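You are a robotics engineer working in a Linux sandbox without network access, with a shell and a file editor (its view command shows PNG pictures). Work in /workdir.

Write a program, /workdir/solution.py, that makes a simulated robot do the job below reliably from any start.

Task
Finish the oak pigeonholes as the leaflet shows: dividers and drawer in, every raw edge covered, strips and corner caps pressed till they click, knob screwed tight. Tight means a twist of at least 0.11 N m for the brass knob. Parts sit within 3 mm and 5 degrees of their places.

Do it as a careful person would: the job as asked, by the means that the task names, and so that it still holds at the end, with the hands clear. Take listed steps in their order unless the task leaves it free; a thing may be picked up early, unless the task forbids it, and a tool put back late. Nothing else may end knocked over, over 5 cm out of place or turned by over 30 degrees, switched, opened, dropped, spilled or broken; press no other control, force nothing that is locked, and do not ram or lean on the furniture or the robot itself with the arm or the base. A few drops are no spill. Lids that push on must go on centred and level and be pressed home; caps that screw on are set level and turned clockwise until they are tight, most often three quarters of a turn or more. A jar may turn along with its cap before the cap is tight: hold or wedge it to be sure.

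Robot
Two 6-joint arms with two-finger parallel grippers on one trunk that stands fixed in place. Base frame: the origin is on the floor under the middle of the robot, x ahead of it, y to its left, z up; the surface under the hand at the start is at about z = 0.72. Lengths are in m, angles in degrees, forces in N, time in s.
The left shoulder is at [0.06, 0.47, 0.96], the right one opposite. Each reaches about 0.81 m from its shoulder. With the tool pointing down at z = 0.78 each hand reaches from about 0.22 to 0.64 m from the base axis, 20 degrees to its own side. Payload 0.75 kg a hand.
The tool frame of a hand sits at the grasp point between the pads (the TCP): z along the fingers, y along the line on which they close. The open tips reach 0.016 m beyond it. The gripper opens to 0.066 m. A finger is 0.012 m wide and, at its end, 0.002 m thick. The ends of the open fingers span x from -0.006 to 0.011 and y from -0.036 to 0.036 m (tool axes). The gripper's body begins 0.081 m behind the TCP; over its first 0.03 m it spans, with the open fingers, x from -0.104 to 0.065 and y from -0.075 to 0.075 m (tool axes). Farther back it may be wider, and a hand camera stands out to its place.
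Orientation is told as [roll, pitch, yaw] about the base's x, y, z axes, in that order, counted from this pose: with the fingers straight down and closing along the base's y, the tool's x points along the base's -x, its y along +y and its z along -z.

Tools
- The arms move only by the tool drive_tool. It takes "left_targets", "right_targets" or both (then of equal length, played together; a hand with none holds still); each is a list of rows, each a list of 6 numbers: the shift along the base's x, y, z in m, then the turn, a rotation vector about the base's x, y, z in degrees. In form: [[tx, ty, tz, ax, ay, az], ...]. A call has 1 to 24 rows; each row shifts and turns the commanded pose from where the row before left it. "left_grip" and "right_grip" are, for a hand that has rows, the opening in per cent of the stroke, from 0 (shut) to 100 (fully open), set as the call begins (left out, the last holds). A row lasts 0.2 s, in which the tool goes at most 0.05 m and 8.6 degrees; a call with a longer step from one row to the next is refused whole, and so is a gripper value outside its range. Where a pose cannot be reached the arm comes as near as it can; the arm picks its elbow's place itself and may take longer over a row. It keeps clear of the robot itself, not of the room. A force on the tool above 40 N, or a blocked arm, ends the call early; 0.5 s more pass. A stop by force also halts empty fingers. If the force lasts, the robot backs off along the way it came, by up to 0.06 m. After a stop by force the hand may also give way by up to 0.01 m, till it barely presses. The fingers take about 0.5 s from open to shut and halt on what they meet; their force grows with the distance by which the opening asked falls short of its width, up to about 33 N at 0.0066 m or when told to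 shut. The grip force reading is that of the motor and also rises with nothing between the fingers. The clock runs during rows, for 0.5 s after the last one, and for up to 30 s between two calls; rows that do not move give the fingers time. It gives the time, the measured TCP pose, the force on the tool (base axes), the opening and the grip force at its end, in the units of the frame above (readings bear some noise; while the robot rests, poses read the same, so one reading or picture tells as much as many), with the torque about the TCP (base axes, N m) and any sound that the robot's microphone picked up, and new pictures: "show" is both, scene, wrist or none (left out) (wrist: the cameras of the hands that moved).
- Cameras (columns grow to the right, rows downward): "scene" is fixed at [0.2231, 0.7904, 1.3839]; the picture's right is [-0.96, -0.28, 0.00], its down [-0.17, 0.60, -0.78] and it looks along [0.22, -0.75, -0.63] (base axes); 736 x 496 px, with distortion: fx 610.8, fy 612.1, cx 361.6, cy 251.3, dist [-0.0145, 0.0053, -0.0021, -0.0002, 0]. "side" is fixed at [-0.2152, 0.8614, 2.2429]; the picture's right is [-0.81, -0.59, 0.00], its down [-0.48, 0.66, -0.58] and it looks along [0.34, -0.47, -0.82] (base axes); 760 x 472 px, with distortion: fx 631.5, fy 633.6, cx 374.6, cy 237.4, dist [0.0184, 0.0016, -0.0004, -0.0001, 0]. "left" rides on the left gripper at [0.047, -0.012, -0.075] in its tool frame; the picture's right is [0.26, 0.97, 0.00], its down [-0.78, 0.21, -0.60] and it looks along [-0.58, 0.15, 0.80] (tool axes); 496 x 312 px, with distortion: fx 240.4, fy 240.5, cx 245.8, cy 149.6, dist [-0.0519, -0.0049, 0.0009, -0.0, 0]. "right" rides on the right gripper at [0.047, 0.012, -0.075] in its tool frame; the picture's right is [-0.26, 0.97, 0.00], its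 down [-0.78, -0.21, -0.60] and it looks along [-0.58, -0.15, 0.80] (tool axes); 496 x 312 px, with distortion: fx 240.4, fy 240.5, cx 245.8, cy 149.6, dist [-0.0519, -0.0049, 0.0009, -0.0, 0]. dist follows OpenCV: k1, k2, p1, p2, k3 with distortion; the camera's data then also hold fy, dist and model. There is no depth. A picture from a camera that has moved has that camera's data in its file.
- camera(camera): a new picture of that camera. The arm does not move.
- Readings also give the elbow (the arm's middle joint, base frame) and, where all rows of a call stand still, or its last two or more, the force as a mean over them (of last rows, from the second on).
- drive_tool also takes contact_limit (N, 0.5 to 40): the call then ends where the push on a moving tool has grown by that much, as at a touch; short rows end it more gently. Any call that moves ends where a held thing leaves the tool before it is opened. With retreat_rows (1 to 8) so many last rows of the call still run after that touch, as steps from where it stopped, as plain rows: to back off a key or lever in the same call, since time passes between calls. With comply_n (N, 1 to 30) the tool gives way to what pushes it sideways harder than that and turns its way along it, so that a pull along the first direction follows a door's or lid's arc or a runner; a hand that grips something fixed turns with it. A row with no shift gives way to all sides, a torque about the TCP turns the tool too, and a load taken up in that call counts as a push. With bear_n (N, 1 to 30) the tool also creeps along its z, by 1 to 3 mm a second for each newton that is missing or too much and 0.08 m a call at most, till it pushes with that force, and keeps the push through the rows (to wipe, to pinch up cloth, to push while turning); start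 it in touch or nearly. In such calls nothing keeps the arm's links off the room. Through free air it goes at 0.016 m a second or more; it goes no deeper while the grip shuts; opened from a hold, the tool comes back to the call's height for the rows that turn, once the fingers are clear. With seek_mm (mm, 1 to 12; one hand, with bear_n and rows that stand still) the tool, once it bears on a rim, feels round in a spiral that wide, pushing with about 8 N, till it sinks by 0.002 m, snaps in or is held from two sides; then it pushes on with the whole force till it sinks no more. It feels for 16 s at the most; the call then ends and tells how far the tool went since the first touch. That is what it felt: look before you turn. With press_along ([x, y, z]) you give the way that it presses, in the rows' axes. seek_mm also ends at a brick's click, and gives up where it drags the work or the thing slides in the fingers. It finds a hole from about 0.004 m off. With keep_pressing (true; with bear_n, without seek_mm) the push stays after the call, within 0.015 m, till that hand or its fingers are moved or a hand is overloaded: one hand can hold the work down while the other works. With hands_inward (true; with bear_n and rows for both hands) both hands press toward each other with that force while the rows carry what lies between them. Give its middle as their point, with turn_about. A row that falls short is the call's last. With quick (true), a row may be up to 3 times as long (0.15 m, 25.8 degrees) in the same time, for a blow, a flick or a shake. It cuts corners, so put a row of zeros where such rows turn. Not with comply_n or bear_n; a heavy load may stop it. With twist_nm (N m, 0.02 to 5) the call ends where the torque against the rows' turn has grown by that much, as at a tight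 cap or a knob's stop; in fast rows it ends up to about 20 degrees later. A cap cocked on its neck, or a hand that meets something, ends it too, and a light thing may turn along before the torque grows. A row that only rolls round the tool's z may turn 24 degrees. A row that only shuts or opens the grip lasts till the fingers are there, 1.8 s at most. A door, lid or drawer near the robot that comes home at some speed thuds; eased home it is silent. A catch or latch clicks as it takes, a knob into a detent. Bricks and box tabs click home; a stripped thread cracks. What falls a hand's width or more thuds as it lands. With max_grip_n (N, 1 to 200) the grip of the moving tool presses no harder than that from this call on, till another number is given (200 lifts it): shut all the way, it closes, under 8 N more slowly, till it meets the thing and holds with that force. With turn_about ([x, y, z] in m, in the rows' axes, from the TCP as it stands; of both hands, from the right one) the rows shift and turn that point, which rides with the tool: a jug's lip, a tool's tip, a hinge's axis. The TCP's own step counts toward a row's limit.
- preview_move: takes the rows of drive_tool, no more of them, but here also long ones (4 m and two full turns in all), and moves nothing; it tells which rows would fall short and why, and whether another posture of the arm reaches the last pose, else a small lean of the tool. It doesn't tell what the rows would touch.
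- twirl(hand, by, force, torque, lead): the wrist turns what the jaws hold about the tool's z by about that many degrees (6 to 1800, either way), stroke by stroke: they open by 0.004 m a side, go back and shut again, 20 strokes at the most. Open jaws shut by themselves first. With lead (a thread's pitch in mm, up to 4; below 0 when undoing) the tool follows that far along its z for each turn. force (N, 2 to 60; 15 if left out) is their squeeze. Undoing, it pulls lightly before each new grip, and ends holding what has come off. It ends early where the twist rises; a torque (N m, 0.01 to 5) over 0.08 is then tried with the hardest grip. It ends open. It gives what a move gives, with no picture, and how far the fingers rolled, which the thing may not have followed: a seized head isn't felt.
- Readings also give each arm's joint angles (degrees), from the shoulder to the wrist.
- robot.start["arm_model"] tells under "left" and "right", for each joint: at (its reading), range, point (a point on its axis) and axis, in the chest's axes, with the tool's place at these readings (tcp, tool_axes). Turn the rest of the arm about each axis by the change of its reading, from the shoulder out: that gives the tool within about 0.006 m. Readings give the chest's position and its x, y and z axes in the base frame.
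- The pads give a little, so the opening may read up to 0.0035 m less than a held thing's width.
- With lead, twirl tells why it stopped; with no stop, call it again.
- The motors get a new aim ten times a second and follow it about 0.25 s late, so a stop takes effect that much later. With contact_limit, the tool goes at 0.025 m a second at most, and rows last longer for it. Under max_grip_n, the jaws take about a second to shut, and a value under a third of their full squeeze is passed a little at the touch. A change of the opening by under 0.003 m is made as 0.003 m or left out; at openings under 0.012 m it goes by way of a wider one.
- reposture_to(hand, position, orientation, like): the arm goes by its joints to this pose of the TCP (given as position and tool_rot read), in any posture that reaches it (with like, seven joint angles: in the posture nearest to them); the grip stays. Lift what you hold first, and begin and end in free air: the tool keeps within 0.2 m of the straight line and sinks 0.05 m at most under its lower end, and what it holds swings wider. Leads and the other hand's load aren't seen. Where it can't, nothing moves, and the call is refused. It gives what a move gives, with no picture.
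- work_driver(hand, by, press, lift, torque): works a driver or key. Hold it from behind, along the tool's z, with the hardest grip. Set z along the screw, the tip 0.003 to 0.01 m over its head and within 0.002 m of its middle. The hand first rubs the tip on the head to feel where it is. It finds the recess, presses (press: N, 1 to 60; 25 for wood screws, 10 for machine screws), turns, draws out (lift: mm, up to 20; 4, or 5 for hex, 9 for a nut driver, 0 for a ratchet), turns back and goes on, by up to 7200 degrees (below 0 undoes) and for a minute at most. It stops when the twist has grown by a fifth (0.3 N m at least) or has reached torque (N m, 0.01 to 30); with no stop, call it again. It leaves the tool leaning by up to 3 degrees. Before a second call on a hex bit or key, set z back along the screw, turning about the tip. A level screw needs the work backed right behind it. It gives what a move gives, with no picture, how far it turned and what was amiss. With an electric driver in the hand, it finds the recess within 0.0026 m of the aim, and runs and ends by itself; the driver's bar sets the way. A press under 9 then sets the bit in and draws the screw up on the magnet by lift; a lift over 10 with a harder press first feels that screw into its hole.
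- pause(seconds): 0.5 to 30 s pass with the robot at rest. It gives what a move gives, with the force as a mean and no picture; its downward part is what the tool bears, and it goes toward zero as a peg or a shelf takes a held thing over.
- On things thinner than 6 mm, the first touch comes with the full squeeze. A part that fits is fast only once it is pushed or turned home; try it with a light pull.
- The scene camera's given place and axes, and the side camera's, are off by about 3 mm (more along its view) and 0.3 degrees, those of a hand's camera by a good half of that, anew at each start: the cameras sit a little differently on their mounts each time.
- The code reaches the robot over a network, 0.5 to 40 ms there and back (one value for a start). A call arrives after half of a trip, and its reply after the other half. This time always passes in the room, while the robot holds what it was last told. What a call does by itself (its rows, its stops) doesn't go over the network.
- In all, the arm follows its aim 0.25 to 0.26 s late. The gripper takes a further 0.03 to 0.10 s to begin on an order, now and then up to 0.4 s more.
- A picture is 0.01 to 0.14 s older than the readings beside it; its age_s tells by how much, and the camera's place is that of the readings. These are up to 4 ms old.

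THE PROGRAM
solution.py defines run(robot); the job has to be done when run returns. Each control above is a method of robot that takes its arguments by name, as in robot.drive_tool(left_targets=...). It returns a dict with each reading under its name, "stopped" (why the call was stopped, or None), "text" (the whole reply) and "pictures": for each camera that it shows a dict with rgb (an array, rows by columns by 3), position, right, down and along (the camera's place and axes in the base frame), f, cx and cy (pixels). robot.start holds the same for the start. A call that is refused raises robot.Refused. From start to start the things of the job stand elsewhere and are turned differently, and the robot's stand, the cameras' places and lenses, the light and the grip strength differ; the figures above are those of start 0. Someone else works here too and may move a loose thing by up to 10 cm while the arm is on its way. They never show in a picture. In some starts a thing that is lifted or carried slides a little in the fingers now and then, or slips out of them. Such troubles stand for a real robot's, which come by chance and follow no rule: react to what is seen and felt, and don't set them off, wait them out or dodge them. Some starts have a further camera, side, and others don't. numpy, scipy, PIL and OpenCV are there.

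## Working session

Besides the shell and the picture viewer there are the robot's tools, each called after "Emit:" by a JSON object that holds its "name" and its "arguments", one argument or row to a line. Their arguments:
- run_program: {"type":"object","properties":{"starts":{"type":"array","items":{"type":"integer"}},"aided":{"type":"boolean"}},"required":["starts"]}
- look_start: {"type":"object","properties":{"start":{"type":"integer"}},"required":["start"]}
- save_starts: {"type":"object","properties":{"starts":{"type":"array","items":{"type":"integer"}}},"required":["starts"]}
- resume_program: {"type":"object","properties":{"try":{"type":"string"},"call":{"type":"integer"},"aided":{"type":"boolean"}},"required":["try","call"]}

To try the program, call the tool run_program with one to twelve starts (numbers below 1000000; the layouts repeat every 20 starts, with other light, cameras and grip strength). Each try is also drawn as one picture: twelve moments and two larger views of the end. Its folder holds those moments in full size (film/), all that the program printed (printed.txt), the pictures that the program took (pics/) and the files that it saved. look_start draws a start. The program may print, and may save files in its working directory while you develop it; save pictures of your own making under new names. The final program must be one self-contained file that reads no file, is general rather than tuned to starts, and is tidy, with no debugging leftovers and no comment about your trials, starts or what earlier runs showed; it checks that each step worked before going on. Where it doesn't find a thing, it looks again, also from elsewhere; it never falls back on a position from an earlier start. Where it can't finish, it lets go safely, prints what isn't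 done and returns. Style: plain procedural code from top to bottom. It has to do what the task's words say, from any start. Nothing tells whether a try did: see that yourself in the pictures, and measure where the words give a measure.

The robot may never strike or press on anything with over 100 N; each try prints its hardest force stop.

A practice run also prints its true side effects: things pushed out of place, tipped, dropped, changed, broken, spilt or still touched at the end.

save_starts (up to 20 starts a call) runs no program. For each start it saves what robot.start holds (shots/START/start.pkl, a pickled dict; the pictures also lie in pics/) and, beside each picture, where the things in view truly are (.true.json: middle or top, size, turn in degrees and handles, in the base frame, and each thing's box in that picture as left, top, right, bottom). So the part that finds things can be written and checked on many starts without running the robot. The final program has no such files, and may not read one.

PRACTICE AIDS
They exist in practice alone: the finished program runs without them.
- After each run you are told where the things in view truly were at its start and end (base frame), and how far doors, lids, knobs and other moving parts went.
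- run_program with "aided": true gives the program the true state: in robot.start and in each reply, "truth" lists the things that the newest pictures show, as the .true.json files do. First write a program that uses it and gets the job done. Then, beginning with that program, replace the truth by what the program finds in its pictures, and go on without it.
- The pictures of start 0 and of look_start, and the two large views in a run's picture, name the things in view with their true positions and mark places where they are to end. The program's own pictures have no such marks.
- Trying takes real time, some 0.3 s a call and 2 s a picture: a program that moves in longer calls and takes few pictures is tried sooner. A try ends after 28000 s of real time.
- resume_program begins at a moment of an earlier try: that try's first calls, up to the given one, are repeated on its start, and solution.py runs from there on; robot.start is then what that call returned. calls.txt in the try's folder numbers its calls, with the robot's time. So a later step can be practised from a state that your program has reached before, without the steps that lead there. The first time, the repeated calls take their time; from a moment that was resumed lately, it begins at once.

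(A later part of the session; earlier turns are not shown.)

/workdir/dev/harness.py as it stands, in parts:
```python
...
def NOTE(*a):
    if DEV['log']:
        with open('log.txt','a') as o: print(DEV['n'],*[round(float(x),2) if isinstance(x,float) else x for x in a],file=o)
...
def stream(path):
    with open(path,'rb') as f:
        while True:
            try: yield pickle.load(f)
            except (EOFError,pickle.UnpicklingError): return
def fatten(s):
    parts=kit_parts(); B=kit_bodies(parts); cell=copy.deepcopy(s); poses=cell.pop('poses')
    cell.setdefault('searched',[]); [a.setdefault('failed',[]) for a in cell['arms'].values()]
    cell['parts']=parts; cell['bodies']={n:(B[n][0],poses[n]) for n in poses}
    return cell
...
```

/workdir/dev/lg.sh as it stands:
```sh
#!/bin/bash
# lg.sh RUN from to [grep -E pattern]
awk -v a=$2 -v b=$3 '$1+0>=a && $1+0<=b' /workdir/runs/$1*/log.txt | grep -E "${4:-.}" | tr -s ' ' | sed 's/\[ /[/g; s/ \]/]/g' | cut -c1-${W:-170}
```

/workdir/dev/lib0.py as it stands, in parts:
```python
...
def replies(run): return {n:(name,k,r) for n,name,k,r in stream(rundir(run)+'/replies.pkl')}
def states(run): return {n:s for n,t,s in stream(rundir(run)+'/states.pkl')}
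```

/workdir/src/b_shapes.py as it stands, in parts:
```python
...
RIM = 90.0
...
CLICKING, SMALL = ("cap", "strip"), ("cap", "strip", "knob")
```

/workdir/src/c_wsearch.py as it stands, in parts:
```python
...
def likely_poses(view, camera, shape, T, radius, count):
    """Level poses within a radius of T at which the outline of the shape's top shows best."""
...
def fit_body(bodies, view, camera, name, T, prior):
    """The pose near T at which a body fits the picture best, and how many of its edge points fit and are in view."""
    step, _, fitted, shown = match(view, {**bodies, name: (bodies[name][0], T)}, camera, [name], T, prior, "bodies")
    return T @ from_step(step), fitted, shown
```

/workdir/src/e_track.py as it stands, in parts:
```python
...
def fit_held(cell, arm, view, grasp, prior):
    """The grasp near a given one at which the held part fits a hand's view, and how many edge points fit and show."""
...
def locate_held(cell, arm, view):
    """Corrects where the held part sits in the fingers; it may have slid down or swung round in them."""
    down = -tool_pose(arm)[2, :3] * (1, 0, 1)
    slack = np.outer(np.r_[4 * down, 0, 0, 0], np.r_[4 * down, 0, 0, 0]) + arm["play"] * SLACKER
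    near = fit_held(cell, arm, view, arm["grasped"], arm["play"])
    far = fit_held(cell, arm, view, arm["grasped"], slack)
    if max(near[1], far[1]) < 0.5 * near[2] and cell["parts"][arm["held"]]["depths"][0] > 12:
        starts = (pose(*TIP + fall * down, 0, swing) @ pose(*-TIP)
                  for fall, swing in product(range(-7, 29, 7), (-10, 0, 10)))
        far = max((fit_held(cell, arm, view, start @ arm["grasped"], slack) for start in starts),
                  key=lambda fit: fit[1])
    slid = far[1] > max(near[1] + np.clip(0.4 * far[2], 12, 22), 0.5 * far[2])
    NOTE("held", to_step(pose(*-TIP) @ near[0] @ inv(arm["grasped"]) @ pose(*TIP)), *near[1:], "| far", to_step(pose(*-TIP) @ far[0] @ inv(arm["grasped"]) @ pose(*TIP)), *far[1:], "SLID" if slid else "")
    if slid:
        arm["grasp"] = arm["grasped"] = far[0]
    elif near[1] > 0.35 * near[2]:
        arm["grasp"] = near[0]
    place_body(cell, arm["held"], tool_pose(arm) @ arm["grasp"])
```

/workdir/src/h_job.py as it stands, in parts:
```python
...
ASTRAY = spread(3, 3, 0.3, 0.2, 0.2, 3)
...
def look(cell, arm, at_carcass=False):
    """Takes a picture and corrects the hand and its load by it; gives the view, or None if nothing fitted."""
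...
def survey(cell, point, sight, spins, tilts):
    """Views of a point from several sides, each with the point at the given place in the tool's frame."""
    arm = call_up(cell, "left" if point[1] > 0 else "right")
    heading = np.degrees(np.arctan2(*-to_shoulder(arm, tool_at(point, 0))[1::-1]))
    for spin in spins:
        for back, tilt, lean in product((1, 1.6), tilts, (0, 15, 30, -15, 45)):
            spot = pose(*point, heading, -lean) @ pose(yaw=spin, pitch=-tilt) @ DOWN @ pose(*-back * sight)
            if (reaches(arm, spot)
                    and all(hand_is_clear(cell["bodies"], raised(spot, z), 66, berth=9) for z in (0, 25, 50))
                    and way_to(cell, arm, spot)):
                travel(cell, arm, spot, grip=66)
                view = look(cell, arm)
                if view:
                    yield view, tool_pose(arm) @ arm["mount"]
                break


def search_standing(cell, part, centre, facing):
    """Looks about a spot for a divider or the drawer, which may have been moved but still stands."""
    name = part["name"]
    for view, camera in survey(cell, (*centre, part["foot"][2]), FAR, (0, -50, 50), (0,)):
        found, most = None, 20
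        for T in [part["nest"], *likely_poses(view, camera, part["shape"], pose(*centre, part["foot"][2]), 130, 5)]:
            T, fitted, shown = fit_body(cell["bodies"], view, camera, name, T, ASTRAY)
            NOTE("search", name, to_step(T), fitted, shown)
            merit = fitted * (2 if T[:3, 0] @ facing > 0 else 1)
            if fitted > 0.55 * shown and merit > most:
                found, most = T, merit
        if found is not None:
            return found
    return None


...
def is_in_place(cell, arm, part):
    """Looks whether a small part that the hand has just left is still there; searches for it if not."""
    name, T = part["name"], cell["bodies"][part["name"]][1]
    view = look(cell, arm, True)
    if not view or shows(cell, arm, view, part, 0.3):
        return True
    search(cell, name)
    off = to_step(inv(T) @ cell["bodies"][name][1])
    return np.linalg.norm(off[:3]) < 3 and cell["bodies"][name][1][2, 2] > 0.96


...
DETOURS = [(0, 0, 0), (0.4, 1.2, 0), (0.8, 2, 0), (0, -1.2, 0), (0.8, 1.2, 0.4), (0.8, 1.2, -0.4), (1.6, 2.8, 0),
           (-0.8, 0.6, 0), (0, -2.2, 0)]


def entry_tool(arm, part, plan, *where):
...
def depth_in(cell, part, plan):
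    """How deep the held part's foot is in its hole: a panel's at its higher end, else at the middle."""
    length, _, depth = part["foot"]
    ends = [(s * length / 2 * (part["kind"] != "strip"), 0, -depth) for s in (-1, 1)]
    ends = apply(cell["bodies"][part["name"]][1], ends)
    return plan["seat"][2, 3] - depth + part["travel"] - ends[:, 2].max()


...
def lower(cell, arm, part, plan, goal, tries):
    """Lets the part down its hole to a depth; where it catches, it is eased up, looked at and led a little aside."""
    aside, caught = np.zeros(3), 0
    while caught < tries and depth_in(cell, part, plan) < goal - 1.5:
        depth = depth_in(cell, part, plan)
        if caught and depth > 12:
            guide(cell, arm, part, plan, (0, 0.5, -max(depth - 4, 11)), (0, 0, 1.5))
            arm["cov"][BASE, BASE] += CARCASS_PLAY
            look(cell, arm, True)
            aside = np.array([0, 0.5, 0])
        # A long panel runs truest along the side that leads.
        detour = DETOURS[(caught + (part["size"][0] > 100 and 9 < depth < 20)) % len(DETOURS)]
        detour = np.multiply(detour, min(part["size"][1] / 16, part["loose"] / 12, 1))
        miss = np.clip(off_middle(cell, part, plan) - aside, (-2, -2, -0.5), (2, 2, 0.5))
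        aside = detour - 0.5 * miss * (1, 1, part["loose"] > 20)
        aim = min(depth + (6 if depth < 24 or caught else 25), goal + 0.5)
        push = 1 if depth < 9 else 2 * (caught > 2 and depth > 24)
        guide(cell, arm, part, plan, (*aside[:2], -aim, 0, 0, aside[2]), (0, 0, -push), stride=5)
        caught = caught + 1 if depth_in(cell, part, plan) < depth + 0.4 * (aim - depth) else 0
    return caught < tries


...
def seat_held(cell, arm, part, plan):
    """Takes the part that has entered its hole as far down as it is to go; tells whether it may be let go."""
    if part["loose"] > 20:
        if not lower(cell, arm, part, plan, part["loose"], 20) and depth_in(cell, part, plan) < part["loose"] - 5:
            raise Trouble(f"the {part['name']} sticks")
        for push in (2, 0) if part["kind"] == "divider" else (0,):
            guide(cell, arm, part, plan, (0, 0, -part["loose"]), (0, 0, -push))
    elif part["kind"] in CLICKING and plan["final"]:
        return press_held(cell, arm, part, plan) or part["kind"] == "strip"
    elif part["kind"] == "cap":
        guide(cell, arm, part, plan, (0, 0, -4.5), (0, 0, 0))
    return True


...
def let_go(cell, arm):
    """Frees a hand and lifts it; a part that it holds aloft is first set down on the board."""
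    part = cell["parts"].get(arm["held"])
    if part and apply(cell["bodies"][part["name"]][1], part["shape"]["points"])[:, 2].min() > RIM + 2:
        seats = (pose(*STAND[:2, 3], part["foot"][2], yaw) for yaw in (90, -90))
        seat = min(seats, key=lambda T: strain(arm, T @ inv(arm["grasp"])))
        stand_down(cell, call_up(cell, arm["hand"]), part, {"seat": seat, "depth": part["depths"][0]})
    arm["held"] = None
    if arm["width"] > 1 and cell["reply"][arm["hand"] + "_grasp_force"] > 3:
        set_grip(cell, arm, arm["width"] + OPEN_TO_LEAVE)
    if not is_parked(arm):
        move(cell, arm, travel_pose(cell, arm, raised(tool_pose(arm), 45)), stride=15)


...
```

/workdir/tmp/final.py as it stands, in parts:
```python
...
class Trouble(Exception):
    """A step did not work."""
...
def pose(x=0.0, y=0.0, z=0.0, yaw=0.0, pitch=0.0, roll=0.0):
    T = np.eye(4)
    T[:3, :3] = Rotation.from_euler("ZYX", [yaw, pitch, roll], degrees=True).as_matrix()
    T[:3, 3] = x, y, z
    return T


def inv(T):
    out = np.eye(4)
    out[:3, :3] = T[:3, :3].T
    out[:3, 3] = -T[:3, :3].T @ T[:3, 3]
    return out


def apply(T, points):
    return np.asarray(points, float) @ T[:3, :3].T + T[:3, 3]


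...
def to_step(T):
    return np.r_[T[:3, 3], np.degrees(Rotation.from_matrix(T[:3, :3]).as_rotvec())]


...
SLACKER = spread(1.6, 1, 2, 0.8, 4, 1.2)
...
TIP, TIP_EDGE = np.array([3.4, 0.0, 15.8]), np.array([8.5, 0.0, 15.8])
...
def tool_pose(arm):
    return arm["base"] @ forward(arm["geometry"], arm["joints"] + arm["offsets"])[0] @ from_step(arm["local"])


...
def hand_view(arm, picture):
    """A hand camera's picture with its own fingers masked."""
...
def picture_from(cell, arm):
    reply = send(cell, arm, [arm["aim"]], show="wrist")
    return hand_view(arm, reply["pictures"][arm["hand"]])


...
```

```bash
cd /workdir; cat src/g_plan.py
```

```text
# ---------------------------------------------------------------- planning how a part is carried

WRIST, KNUCKLES = np.array([0.0, 0.0, -200.0]), np.array([-12.0, 0.0, -69.0])
PLATE, PLATE_BERTH = np.array([67.0, 0.0, 748.0]), 226.0
EASY_REACH, FULL_REACH, WRISTS_APART = 555.0, 590.0, 170.0
JOINT_MARGINS = (15, 7, 15, 15, 15, 15)
PALM = np.array([(x, s * y, z) for x, y, z in ((-20, 75, -81), (20, 75, -81), (-104, 25, -81), (62, 28, -68))
                 for s in (-1, 1)], float)
STAND = pose(-152, 0, 84, 90)
FREE_SPOTS = [(0, 365, 0), (50, 314, 0), (-30, 485, -18), (-30, -480, -18), (15, -480, -18), (90, -480, -18)]
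OPEN_TO_TAKE, OPEN_TO_LEAVE, RUN_UP = 14.0, 9.0, 13.0
NARROWER = [(OPEN_TO_TAKE, 1), (9, 1), (6, 0.8), (5, 0.2)]


def lies_fallen(cell, name):
    return name in cell["loose"] and cell["parts"][name]["kind"] in SMALL


def raised(T, height):
    return pose(z=height) @ T


def to_shoulder(arm, T):
    """The way from the wrist to the shoulder when the tool has this pose."""
    return apply(arm["base"], arm["geometry"]["points"][1]) - apply(T, WRIST)


def posture_for(arm, T):
    """The arm's usual joint readings for a pose, and by how much they miss it."""
    joints, miss = joints_for(arm, T, np.array([40.0, 20.0, 80.0, 0.0, 70.0, 40.0]))
    joints[5] = (joints[5] + 180) % 360 - 180
    return joints, miss


def reaches(arm, T):
    """Whether the arm holds this pose with all joints well inside their ranges, and clear of the robot's own plate."""
    from_plate = (apply(inv(arm["base"]) @ T, KNUCKLES) - PLATE)[::2]
    if np.linalg.norm(to_shoulder(arm, T)) > FULL_REACH or np.linalg.norm(from_plate) < PLATE_BERTH:
        return False
    (joints, miss), (low, high) = posture_for(arm, T), arm["geometry"]["range"].T
    return miss < 0.1 and joints[4] > 15 and np.all(np.minimum(joints - low, high - joints) > JOINT_MARGINS)


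@lru_cache(maxsize=500)
def hand_points(width):
    """Points all through the hand at this opening, and the room that each is to be given."""
    hulls = [(hull + (0, min(width, 66) / 2, 0)) * (1, side, 1) for hull in FINGER_HULLS for side in (-1, 1)] + [PALM]
    points = np.concatenate([np.linspace(a, b, 20) for hull in hulls for i, a in enumerate(hull) for b in hull[:i]])
    return points, np.clip(0.5 + 0.15 * (TIP[2] - points[:, 2]), 0.5, 4.0)


def keeps_off(bodies, T, points, margin):
    """Whether points of the frame T all keep their margin from all bodies."""
    for shape, place in bodies.values():
        local = apply(inv(place) @ T, points)
        least, most = local.min(0) - np.max(margin), local.max(0) + np.max(margin)
        for lo, hi in shape["solids"]:
            if (np.all(lo < most) and np.all(hi > least)
                    and np.any(np.linalg.norm(local - np.clip(local, lo, hi), axis=1) < margin)):
                return False
    return True


def hand_is_clear(bodies, T, width, care=1.0, berth=0.0):
    """Whether the hand keeps off all bodies at this pose and opening."""
    points, margin = hand_points(round(width, 1))
    return keeps_off(bodies, T, points, care * margin + berth)


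def room_to_take(cell, part, plan, start):
    """Whether the hand reaches the part and has room about it; notes in the plan how wide it is to open."""
    arm, T = cell["arms"][plan["hand"]], start @ inv(plan["grasp"])
    bodies = {**cell["bodies"], part["name"]: (part["shape"], start)}
    if not reaches(arm, T) or any(np.abs(gap(T, failed)).max() < 12 for failed in arm["failed"]):
        return False
    last_resort = part["name"] in cell["loose"] and plan["depth"] < 15
    for spare, care in NARROWER if last_resort else NARROWER[:1]:
        if hand_is_clear(bodies, T, plan["width"] + spare, care):
            plan["opening"] = plan["width"] + spare
            return reaches(arm, raised(T, 50)) and hand_is_clear(without(bodies, part["name"]), T, plan["width"], care)
    return False


def entry_pose(part, plan, x, y, z, dip=0.0, roll=0.0, skew=0.0):
    """The part's pose with the leading corner of its foot this far from the corner of the hole's mouth.

    x and y count toward that corner; dip and roll are shares of the part's full tilt; skew is a turn in degrees.
    """
    (sx, sy), (length, width, depth) = plan["lead"], part["foot"]
    corner = pose(yaw=plan["yaw"]) @ pose(sx * length / 2, sy * width / 2, -depth)
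    pitch = dip * np.degrees(part["dip"] / part["size"][0])
    tilt = pose(sx * x, sy * y, z, 0, sx * pitch, -sy * roll * part["roll"])
    return raised(plan["seat"], part["travel"]) @ pose(yaw=skew) @ corner @ tilt @ inv(corner)


def room_to_seat(cell, part, plan):
    """Whether the arm reaches all poses in which the part is put in, and the hand keeps clear in them."""
    arm, to_tool, others = cell["arms"][plan["hand"]], inv(plan["grasp"]), without(cell["bodies"], part["name"])
    tilted = entry_pose(part, plan, 0, 0, part["entry"][0][2], 1, 1) @ to_tool
    leave = entry_pose(part, plan, 0, 0, -part["loose"]) @ to_tool
    return (all(reaches(arm, T) for T in (leave, raised(leave, part["loose"] + 10), raised(tilted, 25)))
            and hand_is_clear(others, leave, plan["width"] + OPEN_TO_LEAVE)
            and (part["kind"] not in CLICKING or hand_is_clear(others, raised(tilted, 1.5), plan["width"])))


def strain(arm, T):
    """How awkward a pose is for the arm: far out, or with the hand turned from the arm's own direction."""
    way = to_shoulder(arm, T)
    return (max(np.linalg.norm(way) - EASY_REACH, 0) / 20) ** 2 + np.arctan2(way @ T[:3, 1], way @ T[:3, 0]) ** 2 / 5


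def carrying_plans(cell, part, start, goal, hands):
    """Ways for one hand to take a part from a pose (None: from the other hand) to a goal, the easiest first."""
    length, plans = part["size"][0], []
    bulk = length * part["size"][1] * part["foot"][2]
    alongs = np.multiply(part["alongs"], length)
    leans = range(0, 60 if part["kind"] in ("cap", "knob") and part["name"] in cell["loose"] else 45, 5)
    for depth, yaw, lean, along in product(part["depths"], part["yaws"], leans, alongs):
        to_tool = pose(yaw=yaw) @ tool_at((along, 0, 6 * np.sin(np.radians(lean)) - depth), 0, lean)
        effort = (lean / 30) ** 2 + (along / length / 0.18) ** 2 + (bulk * along / 1.5e6) ** 2
        effort += (part["depths"][0] - depth) / 12
        for hand, turn in product(hands, part["turns"]):
            arm, seat = cell["arms"][hand], goal @ pose(yaw=turn)
            tools = [T @ to_tool for T in (start, raised(seat, part["travel"])) if T is not None]
            if all(np.linalg.norm(to_shoulder(arm, T)) < FULL_REACH for T in tools):
                lead = np.where(to_shoulder(arm, tools[-1]) @ (seat @ pose(yaw=yaw))[:3, :2] > 0, 1, -1)
                lead[0] *= -1 if part["kind"] == "strip" else 1
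                plans.append({"cost": effort + sum(strain(arm, T) for T in tools), "hand": hand, "grasp": inv(to_tool),
                              "width": part["size"][1], "depth": depth, "yaw": yaw, "seat": seat, "lead": lead,
                              "place": goal, "final": goal is part["home"]})
    return (plan for plan in sorted(plans, key=lambda plan: plan["cost"])
            if (start is None or room_to_take(cell, part, plan, start)) and room_to_seat(cell, part, plan))


def best_plan(cell, part, start, goal):
    return next(carrying_plans(cell, part, start, goal, list(cell["arms"])), None)


def odd_grips(part, up):
    """Tool poses in the part's frame that pinch it from about above, with the width there and the effort they take."""
    strip, points = part["kind"] == "strip", part["shape"]["points"] - HEAD[:3, 3]
    for angle, depth in product(range(0, 360, 90 if part["kind"] == "cap" else 15), (5.5, 3.8, 2, 0, -2.6, -4)):
        across = (pose(roll=angle) if strip else pose(yaw=angle))[:3, 1]
        tilt, askew = abs(across @ up), strip and angle % 90 > 0
        if tilt > (0.15 if askew else 0.8):
            continue
        down = np.cross(across, np.cross(across, up)) / np.sqrt(1 - tilt ** 2)
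        spans = [points[points @ down < level] @ across for level in (depth - 2, depth + 0.3)]
        if not len(spans[0]) or depth < 1 and not strip:
            continue
        tapering = np.ptp(spans[1]) > np.ptp(spans[0]) + 0.2
        square = HEAD @ pose(*depth * down + (spans[1].min() + spans[1].max()) / 2 * across)
        square[:3, :3] = np.c_[np.cross(across, down), across, down]
        for lean, along in product((0, 15, -15, 30, -30, 42, -42), off_middles(part)):
            effort = ((tilt / 0.6) ** 2 + (lean / 30) ** 2 + (5.5 - depth) / 5 + 1.5 * askew + 3 * tapering
                      + abs(along) / 50)
            yield pose(along) @ square @ pose(pitch=lean) @ pose(*-TIP), np.ptp(spans[1]), effort


def off_middles(part):
    """Where along its length a fallen part may be held, so that its middle is left to the other hand."""
    length = part["size"][0]
    alongs = {round(min(0.25 * length, 36)), round(length / 2 - 19)} if part["kind"] == "strip" else {0}
    return sorted(alongs | {-along for along in alongs})


def lifting_plans(cell, part, start):
    """Ways to pick up a fallen part that lies at this pose, roughly the easiest first."""
    plans = [{"cost": effort + strain(arm, start @ to_tool), "hand": hand, "grasp": inv(to_tool), "width": width,
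              "depth": 14}
             for to_tool, width, effort in odd_grips(part, start[2, :3]) for hand, arm in cell["arms"].items()]
    for plan in sorted(plans, key=lambda plan: plan["cost"]):
        if plan["cost"] < 13 and room_to_take(cell, part, plan, start):
            yield {**plan, "cost": plan["cost"] + (OPEN_TO_TAKE + plan["width"] - plan["opening"]) / 4}


def hands_fit_together(giving, taking):
    """Whether two hands can hold the same part, each with its own fingers shut or open."""
    if np.linalg.norm(apply(giving["grasp"] @ inv(taking["grasp"]), WRIST) - WRIST) < WRISTS_APART + 30:
        return False
    for spare in (0, 0), (0, OPEN_TO_TAKE), (OPEN_TO_TAKE, 0), (0, OPEN_TO_TAKE / 2), (OPEN_TO_TAKE / 2, 0):
        (one, _), (other, margin) = hand_points(giving["width"] + spare[0]), hand_points(taking["width"] + spare[1])
        apart = cKDTree(one).query(apply(giving["grasp"] @ inv(taking["grasp"]), other), distance_upper_bound=10)[0]
        if np.any(apart < 2.5 + margin):
            return False
    return True


def resting_places(cell, part):
    """Where one hand can leave a part for the other: free-standing, or loose in a like part's empty place."""
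    if part["kind"] == "divider":
        return [STAND]
    return [other["home"] for name, other in cell["parts"].items()
            if name not in cell["fitted"] and other is not part and other["size"] == part["size"]]


def plan_carry(cell, part, start):
    """The next leg of a part's way home from this pose, or None."""
    plans = [best_plan(cell, part, start, part["home"])]
    if not plans[0] or plans[0]["cost"] > 3.5:
        for place in resting_places(cell, part):
            first, second = best_plan(cell, part, start, place), best_plan(cell, part, place, part["home"])
            if first and second:
                plans.append({**first, "cost": first["cost"] + second["cost"] + 3})
    return min((plan for plan in plans if plan), key=lambda plan: plan["cost"], default=None)


def plan_put_back(cell):
    """A plan to return the drawer to its own spot on the board if it has been moved among the other parts, or None."""
    drawer, T = cell["parts"]["drawer"], cell["bodies"]["drawer"][1]
    strayed = "drawer" in cell["loose"] and np.linalg.norm(gap(drawer["nest"], T)[:2]) > 12
    return best_plan(cell, drawer, T, drawer["nest"]) if strayed else None


def plan_hand_over(cell, part, start):
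    """The plans by which one hand lifts a fallen part and the other takes it the right way up, or None."""
    goals = [place for place in resting_places(cell, part) if best_plan(cell, part, place, part["home"])]
    takings = [plan for goal, hand in product([part["home"]] + goals, cell["arms"])
               for plan in islice(carrying_plans(cell, part, None, goal, [hand]), 30)]
    pairs = [pair for pair in product(islice(lifting_plans(cell, part, start), 60), takings)
             if pair[0]["hand"] != pair[1]["hand"]]
    pairs.sort(key=lambda pair: pair[0]["cost"] + pair[1]["cost"] + 3 * (not pair[1]["final"]))
    return next((pair for pair in pairs if hands_fit_together(*pair)), None)


def plan_legs(cell, part, start):
    """The plans by which a part is lifted from a pose and put in (None: it has to be laid down elsewhere first)."""
    plan = plan_carry(cell, part, start)
    if plan or not lies_fallen(cell, part["name"]):
        return plan, plan
    return plan_hand_over(cell, part, start) or (next(lifting_plans(cell, part, start), None), None)


def is_handy(lifting, plan):
    """Whether these plans for a fallen part are easy enough not to push it elsewhere first."""
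    return bool(lifting) and (lifting is plan or lifting["cost"] < 7)


def free_places(cell, arm, part, lie):
    """Poses on clear ground at which the hand can lay its part down, the easiest first.

    A cap or the knob is laid the same way up as it lay, a strip with the hand upright.
    """
    x, y, z = arm["grasp"][2, :3] * (0, -1, -1) if part["kind"] == "strip" else lie[2, :3]
    lie = pose(pitch=np.degrees(np.arctan2(-x, np.hypot(y, z))), roll=np.degrees(np.arctan2(y, z)))
    points, others, places = part["shape"]["points"], without(cell["bodies"], part["name"]), []
    for (x, y, ground), yaw in product(FREE_SPOTS, range(0, 360, 30)):
        T = pose(x, y, ground - apply(lie, points)[:, 2].min(), yaw) @ lie
        tool, (x, y, _) = T @ inv(arm["grasp"]), apply(T, points).T
        if (x.min() > -150 and np.abs(y).max() < 510 and reaches(arm, tool) and reaches(arm, raised(tool, 100))
                and keeps_off(others, raised(T, 3), points, 2) and keeps_off(others, raised(T, 21), points, 20)
                and hand_is_clear(others, tool, arm["width"] + OPEN_TO_LEAVE, 0.5)):
            places.append((strain(arm, tool), T))
    return [T for _, T in sorted(places, key=lambda place: place[0])]


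def plan_lay_down(cell, arm, part, lie):
    """The free place from which the held part is most easily taken on, else the place where it lay."""
    def effort(T):
        lifting, plan = plan_legs(cell, part, T)
        return 99 if not plan else plan["cost"] + (lifting is not plan) * (lifting["cost"] + 3)

    return min(free_places(cell, arm, part, lie)[:8], key=effort, default=lie)


def pushing_poses(cell, part, way, distance):
    """Hands and poses just behind a fallen part, from which the shut fingertips can push it this far along a way."""
    points = apply(cell["bodies"][part["name"]][1], part["shape"]["points"])
    others = without(cell["bodies"], part["name"])
    rear = points[points @ way < (points @ way).min() + 3]
    spot = (rear.min(0) + rear.max(0)) / 2 - RUN_UP * way
    spot[2] = max(spot[2] - 4, points[:, 2].min() + 3)
    heading, touches = np.degrees(np.arctan2(way[1], way[0])), []
    for (hand, arm), turn, lean, spin in product(cell["arms"].items(), range(0, 360, 45), (0, 15, 30, 42),
                                                 (90, -90, 0, 180)):
        tool = pose(*spot, heading + turn, -lean) @ pose(yaw=spin - turn) @ DOWN @ pose(*-TIP)
        touches.append((strain(arm, tool) + (lean / 30) ** 2 + (spin % 180 == 0), hand, tool))
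    for _, hand, tool in sorted(touches, key=lambda touch: touch[0])[:150]:
        stages = [pose(*run * way) @ tool for run in np.linspace(0, distance + RUN_UP, 6)]
        stages += [raised(stages[0], 50), raised(stages[-1], 50)]
        if (hand_is_clear(cell["bodies"], tool, 0, 0.5)
                and all(hand_is_clear(others, stage, 0) and reaches(cell["arms"][hand], stage) for stage in stages)):
            yield hand, tool


def plan_push(cell, part):
    """A hand, its pose and the shift by which it pushes a fallen part to where the fingers get round it, or None."""
    T, shape, strip = cell["bodies"][part["name"]][1], part["shape"], part["kind"] == "strip"
    core = apply(T, shape["points"] - 1.6 * shape["faces"].sum(1))[::3]
    headings = np.degrees(np.arctan2(T[1, 0], T[0, 0])) + np.array([0, 180]) if strip else range(0, 360, 30)
    for distance, heading in product((35, 55, 85), sorted(headings, key=lambda heading: np.cos(np.radians(heading)))):
        way = pose(yaw=heading)[:3, 0]
        swept = (core + np.linspace(0, distance, 12)[:, None, None] * way).reshape(-1, 3)
        if (T[0, 3] + distance * way[0] < -140
                or not keeps_off(without(cell["bodies"], part["name"]), pose(), swept, 0.01)):
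            continue
        touch, after = next(pushing_poses(cell, part, way, distance), None), pose(*distance * way) @ T
        if (touch and is_handy(next(lifting_plans(cell, part, after), None), None)
                and is_handy(*plan_legs(cell, part, after))):
            return {"hand": touch[0], "tool": touch[1], "shift": (distance + RUN_UP) * way}
    return None
```

```bash
cd /workdir; python3 - <<'EOF'
import re
p='src/h_job.py'; s=open(p).read()
def rep(a,b):
    global s
    assert s.count(a)==1,(s.count(a),a)
    s=s.replace(a,b)
# 1
rep('''        found, most = None, 20
        for T in [part["nest"], *likely_poses(view, camera, part["shape"], pose(*centre, part["foot"][2]), 130, 5)]:
            T, fitted, shown = fit_body(cell["bodies"], view, camera, name, T, ASTRAY)
            NOTE("search", name, to_step(T), fitted, shown)
            merit = fitted * (2 if T[:3, 0] @ facing > 0 else 1)
            if fitted > 0.55 * shown and merit > most:
                found, most = T, merit
''','''        found, most = None, 0
        for T in [part["nest"], *likely_poses(view, camera, part["shape"], pose(*centre, part["foot"][2]), 130, 5)]:
            # These parts look much the same end for end, so they are taken to face the way they did.
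            T = T @ pose(yaw=180 * (T[:3, 0] @ facing < 0))
            T, fitted, shown = fit_body(cell["bodies"], view, camera, name, T, ASTRAY)
            NOTE("search", name, to_step(T), fitted, shown)
            if fitted > max(20, 0.55 * shown) and fitted ** 3 / shown ** 2 > most:
                found, most = T, fitted ** 3 / shown ** 2
''')
# 2
rep('''    view = look(cell, arm)
    if not view:
        return True
    for other in [name] + sorted(cell["loose"] - {name, *cell["searched"]}):''','''    view = look(cell, arm)
    if not view and cell["parts"][name]["kind"] in SMALL:
        return True
    view = view or picture_from(cell, arm)
    for other in [name] + sorted(cell["loose"] - {name, *cell["searched"]}):''')
# 4
rep('''            look(cell, arm, True)
            aside = np.array([0, 0.5, 0])
''','''            look(cell, arm, True)
            if depth_in(cell, part, plan) < 3:
                return False
            aside = np.array([0, 0.5, 0])
''')
rep('''aim = min(depth + (6 if depth < 24 or caught else 25), goal + 0.5)''','''aim = min(depth + (6 if depth < 24 or caught else 25), goal + 0.5 + 2 * (goal > 20))''')
open(p,'w').write(s)

p='src/c_wsearch.py'; s=open(p).read()
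open(p,'w').write(s)
EOF
grep -n "likely_poses" src/*.py; dev/lg.sh 046_start103 0 9999 "level|entered|TROUBLE|SLID|\*\*\*|CHECK|PLAN" | head -60
```

```text
src/c_wsearch.py:16:def likely_poses(view, camera, shape, T, radius, count):
src/c_wsearch.py:49:    for kit in likely_poses(view, view["stated"], bodies["carcass"][0], pose(450, 0, TABLE_TOP + 18), 250, 5):
src/h_job.py:124:        for T in [part["nest"], *likely_poses(view, camera, part["shape"], pose(*centre, part["foot"][2]), 130, 5)]:
10 == CHECK start clock 20.5 real 34 cpu 8
21 held [0.09 0.26 0.11 1.02 0.16 0.27] 17 111 | far [1.87 -0.36 5.42 -0.57 1.91 0.79] 76 101 SLID
28 == CHECK displaced clock 50.5 real 78 cpu 11
28 PLAN left upright left 0.67 [0. 0. -33.95] [0.34 0. -0.94] ('left', True)
47 level left upright 4.69
49 held [0.05 -0. 0.76 0.04 -5.04 -0.99] 138 229 | far [-1.47 -0.02 0.6 -0.02 -6.88 -0.4] 164 240 SLID
49 entered left upright -0.85
58 level left upright 8.43
60 entered left upright 14.52
69 held [0.32 0.12 0.45 0.28 -1.95 -1.43] 104 236 | far [-0.68 0.01 -0.03 0.31 -9.68 0.24] 204 265 SLID
72 held [-0.41 -0.06 0.23 0.1 -3.94 -0.81] 155 260 | far [-0.68 -0. -0.14 -0.13 -8.08 0.13] 201 273 SLID
72 TROUBLE the left arm can't reach [0. 49. 136.]
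76 == CHECK found left upright clock 129.6 real 227 cpu 20
76 PLAN left upright left 0.76 [0. 0. -33.95] [0.34 0. -0.94] ('left', True)
79 TROUBLE the left hand doesn't get to [-2. 30. 137.]
82 == CHECK found left upright clock 141.6 real 247 cpu 23
82 PLAN left upright left 0.77 [0. 0. -33.95] [0.34 0. -0.94] ('left', True)
85 TROUBLE the left hand doesn't get to [-1. 31. 137.]
89 == CHECK found left upright clock 155.3 real 268 cpu 25
89 PLAN left upright left 0.77 [0. 0. -33.95] [0.34 0. -0.94] ('left', True)
 fit_part(cell,part); CHECK(cell,name)
92 == CHECK failed clock 162.9 real 279 cpu 26
92 PLAN drawer left 0.62 [0. 0. -26.45] [0.26 0. -0.97] ('left', True)
97 == CHECK found drawer clock 171.2 real 293 cpu 29
97 == CHECK staged drawer clock 171.2 real 293 cpu 29
97 PLAN drawer left 1.88 [0. 0. -10.95] [0.34 0. -0.94] ('left', True)
116 level drawer 7.3
118 entered drawer 13.21
130 == CHECK drawer clock 223.2 real 357 cpu 32
```

```bash
cd /workdir; W=200 dev/lg.sh 046_start103 28 76 | head -90
```

```text
28 move left [-0.45 0.31 1.71 -0.03 -0.22 -0.18]
28 == CHECK displaced clock 50.5 real 78 cpu 11
28 PLAN left upright left 0.67 [0. 0. -33.95] [0.34 0. -0.94] ('left', True)
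29 move left [0.18 0.02 -1.99 0.07 -0.07 -0.]
30 hand left [0.27 -0.06 -0.28 -0.06 0.12 0.1] 348 368 
30 see left upright [0.02 0.02 -0.03 -0.01 0.01 0.02] 131 148
30 see drawer [0. 0. 0. 0. 0. 0.] 0 0
31 move left [0.34 0.21 -0.62 0.06 -0.11 0.19]
32 hand left [-0.18 -0.02 0.01 0.02 -0.01 0.02] 315 352 
32 see left upright [-0.06 0.03 -0.04 -0. -0.05 -0.03] 156 191
32 see drawer [0. 0. 0. 0. 0. 0.] 0 0
33 move left [-1.26 0.19 0.39 0.06 0.02 -0.04]
34 hand left [0.1 0.08 0.19 0.07 -0.01 0.] 270 342 
35 move left [-0.13 -0.81 -0.33 -0.42 0.19 0.28]
36 grip left upright 15.5 of 16 [0.46 -0.4 -0.13 -0.24 0.09 0.05]
37 move left [-1.15 0.29 -2.79 0.16 0.6 -0.17]
38 move left [0.7 -4.12 -1.99 0.29 -0.19 -0.32]
39 hand left [-0.88 0.26 0.01 0.04 0.1 -0.04] 417 458 
39 held [-0.65 0.04 0.5 -0.34 -0.14 0.3] 170 240 | far [-0.76 0.07 0.62 -0.35 -0.18 0.32] 167 238 
40 move left [1.17 1.47 0.58 0.03 -0.1 0.34]
41 hand left [-0.3 0.06 0.06 0.04 0.04 0.04] 439 483 
41 held [-0.67 0.02 0.53 -0.3 -0.16 0.25] 167 241 | far [-0.81 0.05 0.68 -0.31 -0.21 0.28] 167 240 
42 move left [-0.96 1.19 -0.42 0.08 0.13 0.22]
43 guide [-2.5 -3. -4. 1. 1.] [-1.49 28.11 -3.03 -19.8 -2.21 -0.51] [0.8, 1.1, -0.1]
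44 guide [1.2 -3. -4. 1. 1.] [-1.9 28.2 -3.35 -20.06 -2.35 -0.53] [8.6, -5.6, -2.8]
45 guide [1.2 -3. -4. 0. 1.] [0.36 28.5 -5.78 -19.92 -0.42 -0.41] [-2.7, 4.1, -1.2]
46 guide [0.8 0.8 -4. 0. 1.] [0.11 29.99 -5.5 -20.21 -0.36 -0.39] [4.9, -7.8, -2.1]
47 guide [0. 0.2 -5. 0. 0.] [0.43 3.64 -4.85 -0.12 0.1 -0.1] [-5.7, 7.4, 0.4]
47 level left upright 4.69
48 guide [0.14 -1. -10.69 0. 0. 0.05] [-0.89 1.1 -10.46 -0.03 0.1 0.14] [-1.7, 2.4, 2.9]
49 hand left [0.19 -0.34 0. -0.05 -0.04 0.04] 380 419 
49 held [0.05 -0. 0.76 0.04 -5.04 -0.99] 138 229 | far [-1.47 -0.02 0.6 -0.02 -6.88 -0.4] 164 240 SLID
49 entered left upright -0.85
50 guide [0. 0. 15.] [-1.3 1.28 14.46 -0.04 0.2 -0.44] [-7.2, 7.6, -3.1]
51 move left [0.22 2.23 -1.29 -0.05 -0.09 0.21]
52 hand left [-0.28 0.49 -0.32 0.09 0.05 -0.03] 455 499 
52 held [0.01 0.05 0.08 -0.15 -0.1 0.12] 171 242 | far [-0. 0.05 0.1 -0.15 -0.11 0.12] 171 242 
53 move left [0.72 0.18 1.02 0.17 0.07 -0.08]
54 guide [-3.7 -3.6 -4. 1. 1.] [-0.81 26.26 -5.01 -19.82 -1.98 -0.5] [-0.4, -0.1, -0.3]
55 guide [1.2 -3.6 -4. 1. 1.] [-4.5 26.27 -4.22 -19.89 -2.29 -0.46] [7.1, -5.7, -3.3]
56 guide [1.2 -3.6 -4. 0. 1.] [-1.26 27.33 -7.57 -20.24 0.08 -0.25] [-3.2, 4.2, -1.6]
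57 guide [0.8 0.8 -4. 0. 1.] [-1.65 27.86 -6.68 -20.34 0.07 -0.27] [5.3, -7.7, -3.2]
58 guide [0. 0.2 -5. 0. 0.] [-1.5 1.14 -8.69 -0. 0.16 0.04] [-5.3, 7.9, -1.8]
58 level left upright 8.43
59 guide [-0.87 -0.57 -11.5 0. 0. -0.02] [-0.89 0.75 -14.82 0.2 0.25 -0.01] [-2.1, 5.0, 0.8]
60 hand left [0.26 -0.51 0.11 -0.06 -0.07 0.08] 423 461 
60 held [-0.11 0. 0.19 0.44 -0.83 -0.32] 190 250 | far [-0.18 0.04 0.27 0.4 -0.87 -0.3] 190 250 
60 entered left upright 14.52
61 guide [0.07 0.98 -20.52 0. 0. -0.09] [-1.35 0.69 -15.98 -0.45 -0.32 -0.13] [-6.6, 6.0, 3.6]
62 guide [0. 0.5 -11.44] [-0.83 0.16 -7.06 -0.45 -0.22 -0.16] [-1.3, 0.7, -3.7]
63 hand left [-0.51 0.18 0.36 -0.05 -0.02 0.02] 415 444 
63 held [-0.12 0.02 0.2 0.43 -0.89 -0.29] 191 251 | far [-0.19 0.05 0.27 0.4 -0.94 -0.26] 191 251 
64 guide [0.94 2.7 -21.44 0. 0. 0.11] [-1.4 1.29 -16.67 -0.82 -0.51 0.04] [1.9, -2.6, -2.4]
65 guide [0. 0.5 -11.81] [0.81 -0.76 0.55 -0.84 -0.7 -0.11] [-2.0, 2.9, -4.1]
66 hand left [0.06 -0.17 -0.28 0.01 -0.02 -0.01] 414 450 
66 held [-0.19 -0.03 0.27 0.65 -1.11 -0.07] 190 253 | far [-0.29 0.03 0.37 0.58 -1.19 -0.03] 189 253 
67 guide [1. -0.2 -21.81 0. 0. 0.19] [-2.86 -2.78 -15.48 -0.62 -0.53 -0.46] [1.4, -1.4, 4.1]
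68 guide [0. 0.5 -11.] [0.62 1.05 -7.02 -0.13 -0.24 -0.38] [-0.3, -0.3, -4.3]
69 hand left [-0.08 0.05 0.25 -0.04 -0.04 0.06] 402 436 
69 held [0.32 0.12 0.45 0.28 -1.95 -1.43] 104 236 | far [-0.68 0.01 -0.03 0.31 -9.68 0.24] 204 265 SLID
70 guide [1.8 0.96 -20.58 0. 0. 0.65] [-2.85 -1.21 -14.94 -0.34 -0.64 0.45] [-6.4, 7.6, 1.6]
71 guide [0. 0.5 -11.] [-1.81 -0.4 -7.62 -0.35 -0.15 -0.18] [-8.1, 8.7, -2.4]
72 hand left [-0.15 -0.14 -0.12 0.02 -0.02 -0.02] 360 385 
72 held [-0.41 -0.06 0.23 0.1 -3.94 -0.81] 155 260 | far [-0.68 -0. -0.14 -0.13 -8.08 0.13] 201 273 SLID
72 TROUBLE the left arm can't reach [0. 49. 136.]
74 move left [0.18 -0.67 3.48 -0.7 -0.38 -0.02]
75 move left [-0.4 -0.39 1.36 -0.04 0.05 0.25]
76 hand left [0.24 0.53 -0.31 0.07 0.06 -0.17] 856 955 
76 search left upright [49.93 390.07 72. 0. 0. 0.09] 0 14
76 search left upright [1.05 29.13 84.02 0. 0.03 171.18] 110 154
76 search left upright [0.34 29.22 84.02 -0.02 -0. -8.84] 108 153
76 search left upright [6.32 28.3 84. 0. 0.03 171.18] 97 154
76 search left upright [6.37 28.25 84.02 -0.02 -0. -8.87] 101 155
76 search left upright [39.07 23.28 84.03 -0. 0.02 171.22] 71 135
76 search left upright [37.36 23.49 84.03 -0.02 0.01 -8.79] 75 135
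76 search left upright [17.84 26.6 84.01 -0.01 0.03 171.24] 89 151
76 search left upright [17.55 26.71 84.02 -0.02 0.01 -8.69] 90 143
76 search left upright [43.05 22.52 84.01 -0. 0.02 171.1] 63 134
76 search left upright [42.84 22.79 84.02 -0.02 -0. -8.67] 68 131
76 == CHECK found left upright clock 129.6 real 227 cpu 20
76 PLAN left upright left 0.76 [0. 0. -33.95] [0.34 0. -0.94] ('left', True)
```

```bash
cd /workdir; python3 - <<'EOF'
p='src/h_job.py'; s=open(p).read()
def rep(a,b):
    global s
    assert s.count(a)==1,(s.count(a),a)
    s=s.replace(a,b)
# 5
rep('''        if not lower(cell, arm, part, plan, part["loose"], 20) and depth_in(cell, part, plan) < part["loose"] - 5:
            raise Trouble(f"the {part['name']} sticks")
''','''        if not lower(cell, arm, part, plan, part["loose"], 20):
            if depth_in(cell, part, plan) < STANDS_FROM:
                return False
            if depth_in(cell, part, plan) < part["loose"] - 5:
                raise Trouble(f"the {part['name']} sticks")
''')
rep('''           (-0.8, 0.6, 0), (0, -2.2, 0)]
''','''           (-0.8, 0.6, 0), (0, -2.2, 0)]
STANDS_FROM = 25.0
''')
# 6
rep('''    """Frees a hand and lifts it; a part that it holds aloft is first set down on the board."""
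    part = cell["parts"].get(arm["held"])
    if part and apply(cell["bodies"][part["name"]][1], part["shape"]["points"])[:, 2].min() > RIM + 2:
''','''    """Frees a hand and lifts it; a part that would fall or tip over is first set down on the board."""
    part = cell["parts"].get(arm["held"])
    foot = part and apply(cell["bodies"][part["name"]][1], (0, 0, -part["foot"][2]))
    if part and foot[2] > (RIM + 2 if part["kind"] in SMALL else RIM - STANDS_FROM):
''')
open(p,'w').write(s)
p='src/e_track.py'; s=open(p).read()
rep('''        arm["grasp"] = arm["grasped"] = far[0]
''','''        arm["grasp"] = arm["grasped"] = fit_held(cell, arm, view, far[0], slack)[0]
''')
open(p,'w').write(s)
EOF
grep -c SLID runs/043_start*/log.txt runs/046*/log.txt; grep -h SLID runs/043_start*/log.txt | tr -s ' ' | cut -c1-170 | head -40
```

```text
runs/043_start102/log.txt:0
runs/043_start103/log.txt:0
runs/043_start104/log.txt:1
runs/043_start105/log.txt:1
runs/043_start106/log.txt:2
runs/043_start107/log.txt:4
runs/043_start108/log.txt:2
runs/043_start109/log.txt:0
runs/043_start110/log.txt:1
runs/043_start111/log.txt:3
runs/043_start112/log.txt:2
runs/043_start113/log.txt:1
runs/046_start100/log.txt:0
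runs/046_start102/log.txt:3
runs/046_start103/log.txt:4
runs/046_start105/log.txt:1
runs/046_start106/log.txt:0
runs/046_start107/log.txt:1
runs/046_start108/log.txt:0
runs/046_start109/log.txt:0
runs/046_start28/log.txt:1
runs/046_start29/log.txt:0
runs/046_start69/log.txt:0
runs/046_start88/log.txt:0
101 held [-0.44 -0.1 0.2 -0.53 -0.23 0.52] 26 131 | far [ 4.59 -0.12 13.52 0.31 0.22 0.01] 90 115 SLID
697 held [ 0.08 0.01 -0.25 0.22 0.11 -0.02] 15 31 | far [ 0.53 -0.15 -1.78 0.19 0.42 -0.03] 32 33 SLID
219 held [-0.13 0.13 0.17 0.89 1.94 1.2 ] 68 130 | far [0.22 0.31 0.12 0.37 7.81 0.14] 100 114 SLID
652 held [-0. 0.07 0.02 0.29 -0.02 0.62] 15 23 | far [-0.75 -0.14 0.48 0.75 -1.77 -0.08] 30 33 SLID
96 held [ 0.03 0.45 1.31 1.11 -0.48 -1.6 ] 106 235 | far [ 2.2 -0.11 6.86 0.05 5.44 -0.08] 197 242 SLID
174 held [-0.16 -0.14 0.47 -0.55 -0.04 0.44] 66 148 | far [-0.56 0.03 5.13 0.4 -0.41 0.05] 131 146 SLID
538 held [ 0.04 -0.44 0.03 0.11 -0.03 -0.25] 28 62 | far [ 0.82 -0.67 1.43 0.23 -2.07 -0.54] 56 62 SLID
619 held [0.26 0.46 0.13 0.25 0.07 0.84] 26 61 | far [ 0.65 0.77 2.58 -0.54 -1.33 0.83] 50 63 SLID
89 held [-0.54 0.12 -0.26 0.04 4.51 -0.76] 157 241 | far [ 0.56 -0.04 0.18 0.06 6.45 -0.24] 180 240 SLID
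113 held [-0.11 -0.28 -0.09 0.54 0.97 0.5 ] 53 232 | far [ 0.73 -0.06 -0.01 0.05 11.78 0.02] 160 219 SLID
716 held [ 0.57 0.02 -0. 0.11 0.11 -0.01] 16 32 | far [ 1.06 0.01 -1.74 0.21 0.54 -0.03] 30 33 SLID
40 held [ 0.19 -0.48 0.49 -0.85 1.03 -0.49] 90 216 | far [ 0.97 0.02 4.53 0.19 -1.91 -0.16] 195 248 SLID
62 held [ 0.37 -0.09 0.33 -1.18 -0.91 0.25] 71 241 | far [0.34 0.22 6.51 0.03 0.25 0.01] 214 267 SLID
453 held [0.13 0.21 0.09 0.25 0.09 0.66] 18 20 | far [ 0.26 0.31 1.32 -0.05 -0.47 0.67] 54 65 SLID
137 held [ 0.16 0.22 0.17 1.48 0.61 -0.76] 35 156 | far [ 1.19 -0.07 23.7 0.31 -1.61 0.44] 113 124 SLID
532 held [ 0.07 -0.15 0.07 -0.41 0.07 -0.4 ] 20 57 | far [ 2.63 -0.88 4.18 0.21 -0.87 -0.65] 52 60 SLID
84 held [-0.66 0.26 -0.26 -0.5 1.21 -1.68] 94 258 | far [ 0.42 -0.08 0.27 0.03 7.05 -0.25] 187 242 SLID
```

```bash
cd /workdir; cat > tmp/refit.py <<'EOF'
import sys,glob,re,os
src=''.join(open(f).read() for f in sorted(glob.glob('/workdir/src/*.py')))
exec(src+'\n\n'+open('/workdir/dev/harness.py').read())
for d in sorted(glob.glob('/workdir/runs/043_start*')+glob.glob('/workdir/runs/046_start*')):
    L={int(l.split()[0]):l for l in open(d+'/log.txt') if 'SLID' in l}
    if not L: continue
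    S={n:s for n,t,s in stream(d+'/states.pkl') if n in L and t==''}
    for n,name,k,r in stream(d+'/replies.pkl'):
        if n not in S: continue
        cell=fatten(S[n]); cell['reply']=r
        hand=list(r['pictures'])[0]; arm=cell['arms'][hand]
        if not arm['held']: continue
        view=hand_view(arm,r['pictures'][hand])
        down = -tool_pose(arm)[2, :3] * (1, 0, 1)
        slack = np.outer(np.r_[4 * down, 0, 0, 0], np.r_[4 * down, 0, 0, 0]) + arm["play"] * SLACKER
        g,f,sh=fit_held(cell,arm,view,arm['grasp'],slack)
        print(d[-12:],n,arm['held'],L[n].split(']')[-1].strip(),'->',f,sh,to_step(pose(*-TIP)@g@inv(arm['grasp'])@pose(*TIP)),flush=True)
EOF
OMP_NUM_THREADS=1 python3 tmp/refit.py
```

```text
043_start104 101 middle divider 90 115 SLID -> 89 116 [-0.21  0.06  0.27 -0.07 -0.19  0.11]
043_start105 697 knob 32 33 SLID -> 32 33 [ 0.24 -0.11 -0.47  0.14 -0.47 -0.04]
043_start106 219 left divider 100 114 SLID -> 101 115 [-0.04  0.05  0.06 -0.08  0.02  0.  ]
043_start106 652 middle divider strip 30 33 SLID -> 24 26 [-0.39 -0.06  0.56  0.23 -0.4   0.04]
043_start107 96 right upright 197 242 SLID -> 197 241 [-0.01 -0.02  0.02  0.03  0.01 -0.  ]
043_start107 174 right divider 131 146 SLID -> 130 146 [-0.07 -0.    0.06  0.03 -0.08  0.02]
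043_start107 538 left upright strip 56 62 SLID -> 55 62 [ 0.03 -0.1   0.14  0.13 -0.1  -0.03]
043_start107 619 left divider strip 50 63 SLID -> 49 63 [ 0.05  0.2   0.67 -0.47 -0.82  0.14]
043_start108 89 right upright 180 240 SLID -> 181 239 [ 0.05 -0.01 -0.03  0.02  0.02  0.  ]
043_start108 113 right upright 160 219 SLID -> 157 216 [ 0.11  0.01 -0.07 -0.01  0.    0.01]
043_start110 716 knob 30 33 SLID -> 31 34 [ 0.35 -0.03 -0.71  0.18 -0.65 -0.04]
043_start111 40 left upright 195 248 SLID -> 195 247 [-0.04  0.01  0.05 -0.01 -0.02  0.01]
043_start111 62 right upright 214 267 SLID -> 215 268 [-0.06  0.06  0.07 -0.09 -0.04  0.02]
043_start111 453 left wall strip 54 65 SLID -> 42 48 [ 0.02  0.08  0.22 -0.1  -0.13  0.02]
043_start112 137 right divider 113 124 SLID -> 113 124 [-0.13 -0.01  0.28  0.23 -0.3   0.06]
043_start112 532 left upright strip 52 60 SLID -> 55 63 [ 0.04 -0.15  0.17  0.29 -0.06  0.  ]
043_start113 84 right upright 187 242 SLID -> 187 242 [ 0.03 -0.01 -0.01  0.01  0.02  0.01]
046_start102 270 left divider 109 138 SLID -> 122 133 [-2.24  0.08  2.91  0.58 -1.97  0.03]
046_start102 326 left divider 97 135 SLID -> 99 133 [-0.87  0.13  1.17 -0.02 -0.95 -0.02]
046_start102 362 left divider 109 152 SLID -> 118 158 [-1.16 -0.04  0.02  0.08 -2.23  0.41]
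046_start103 21 drawer 76 101 SLID -> 77 104 [ 0.09 -0.07 -0.15  0.2   0.21  0.16]
046_start103 49 left upright 164 240 SLID -> 166 241 [-0.15  0.02  0.12 -0.   -0.11  0.03]
046_start103 69 left upright 204 265 SLID -> 204 265 [-0.05  0.01  0.05  0.   -0.06  0.02]
046_start103 72 left upright 201 273 SLID -> 201 272 [-0.05  0.03  0.04 -0.03 -0.05  0.01]
046_start105 86 right upright 218 260 SLID -> 221 262 [ 0.   -0.03  0.01  0.07 -0.01  0.  ]
046_start107 244 drawer 95 109 SLID -> 95 109 [-0.02  0.05  0.1  -0.1  -0.04 -0.04]
/046_start28 242 drawer 79 138 SLID -> 79 137 [ 0.21 -0.06 -0.3   0.19  0.22  0.08]
```

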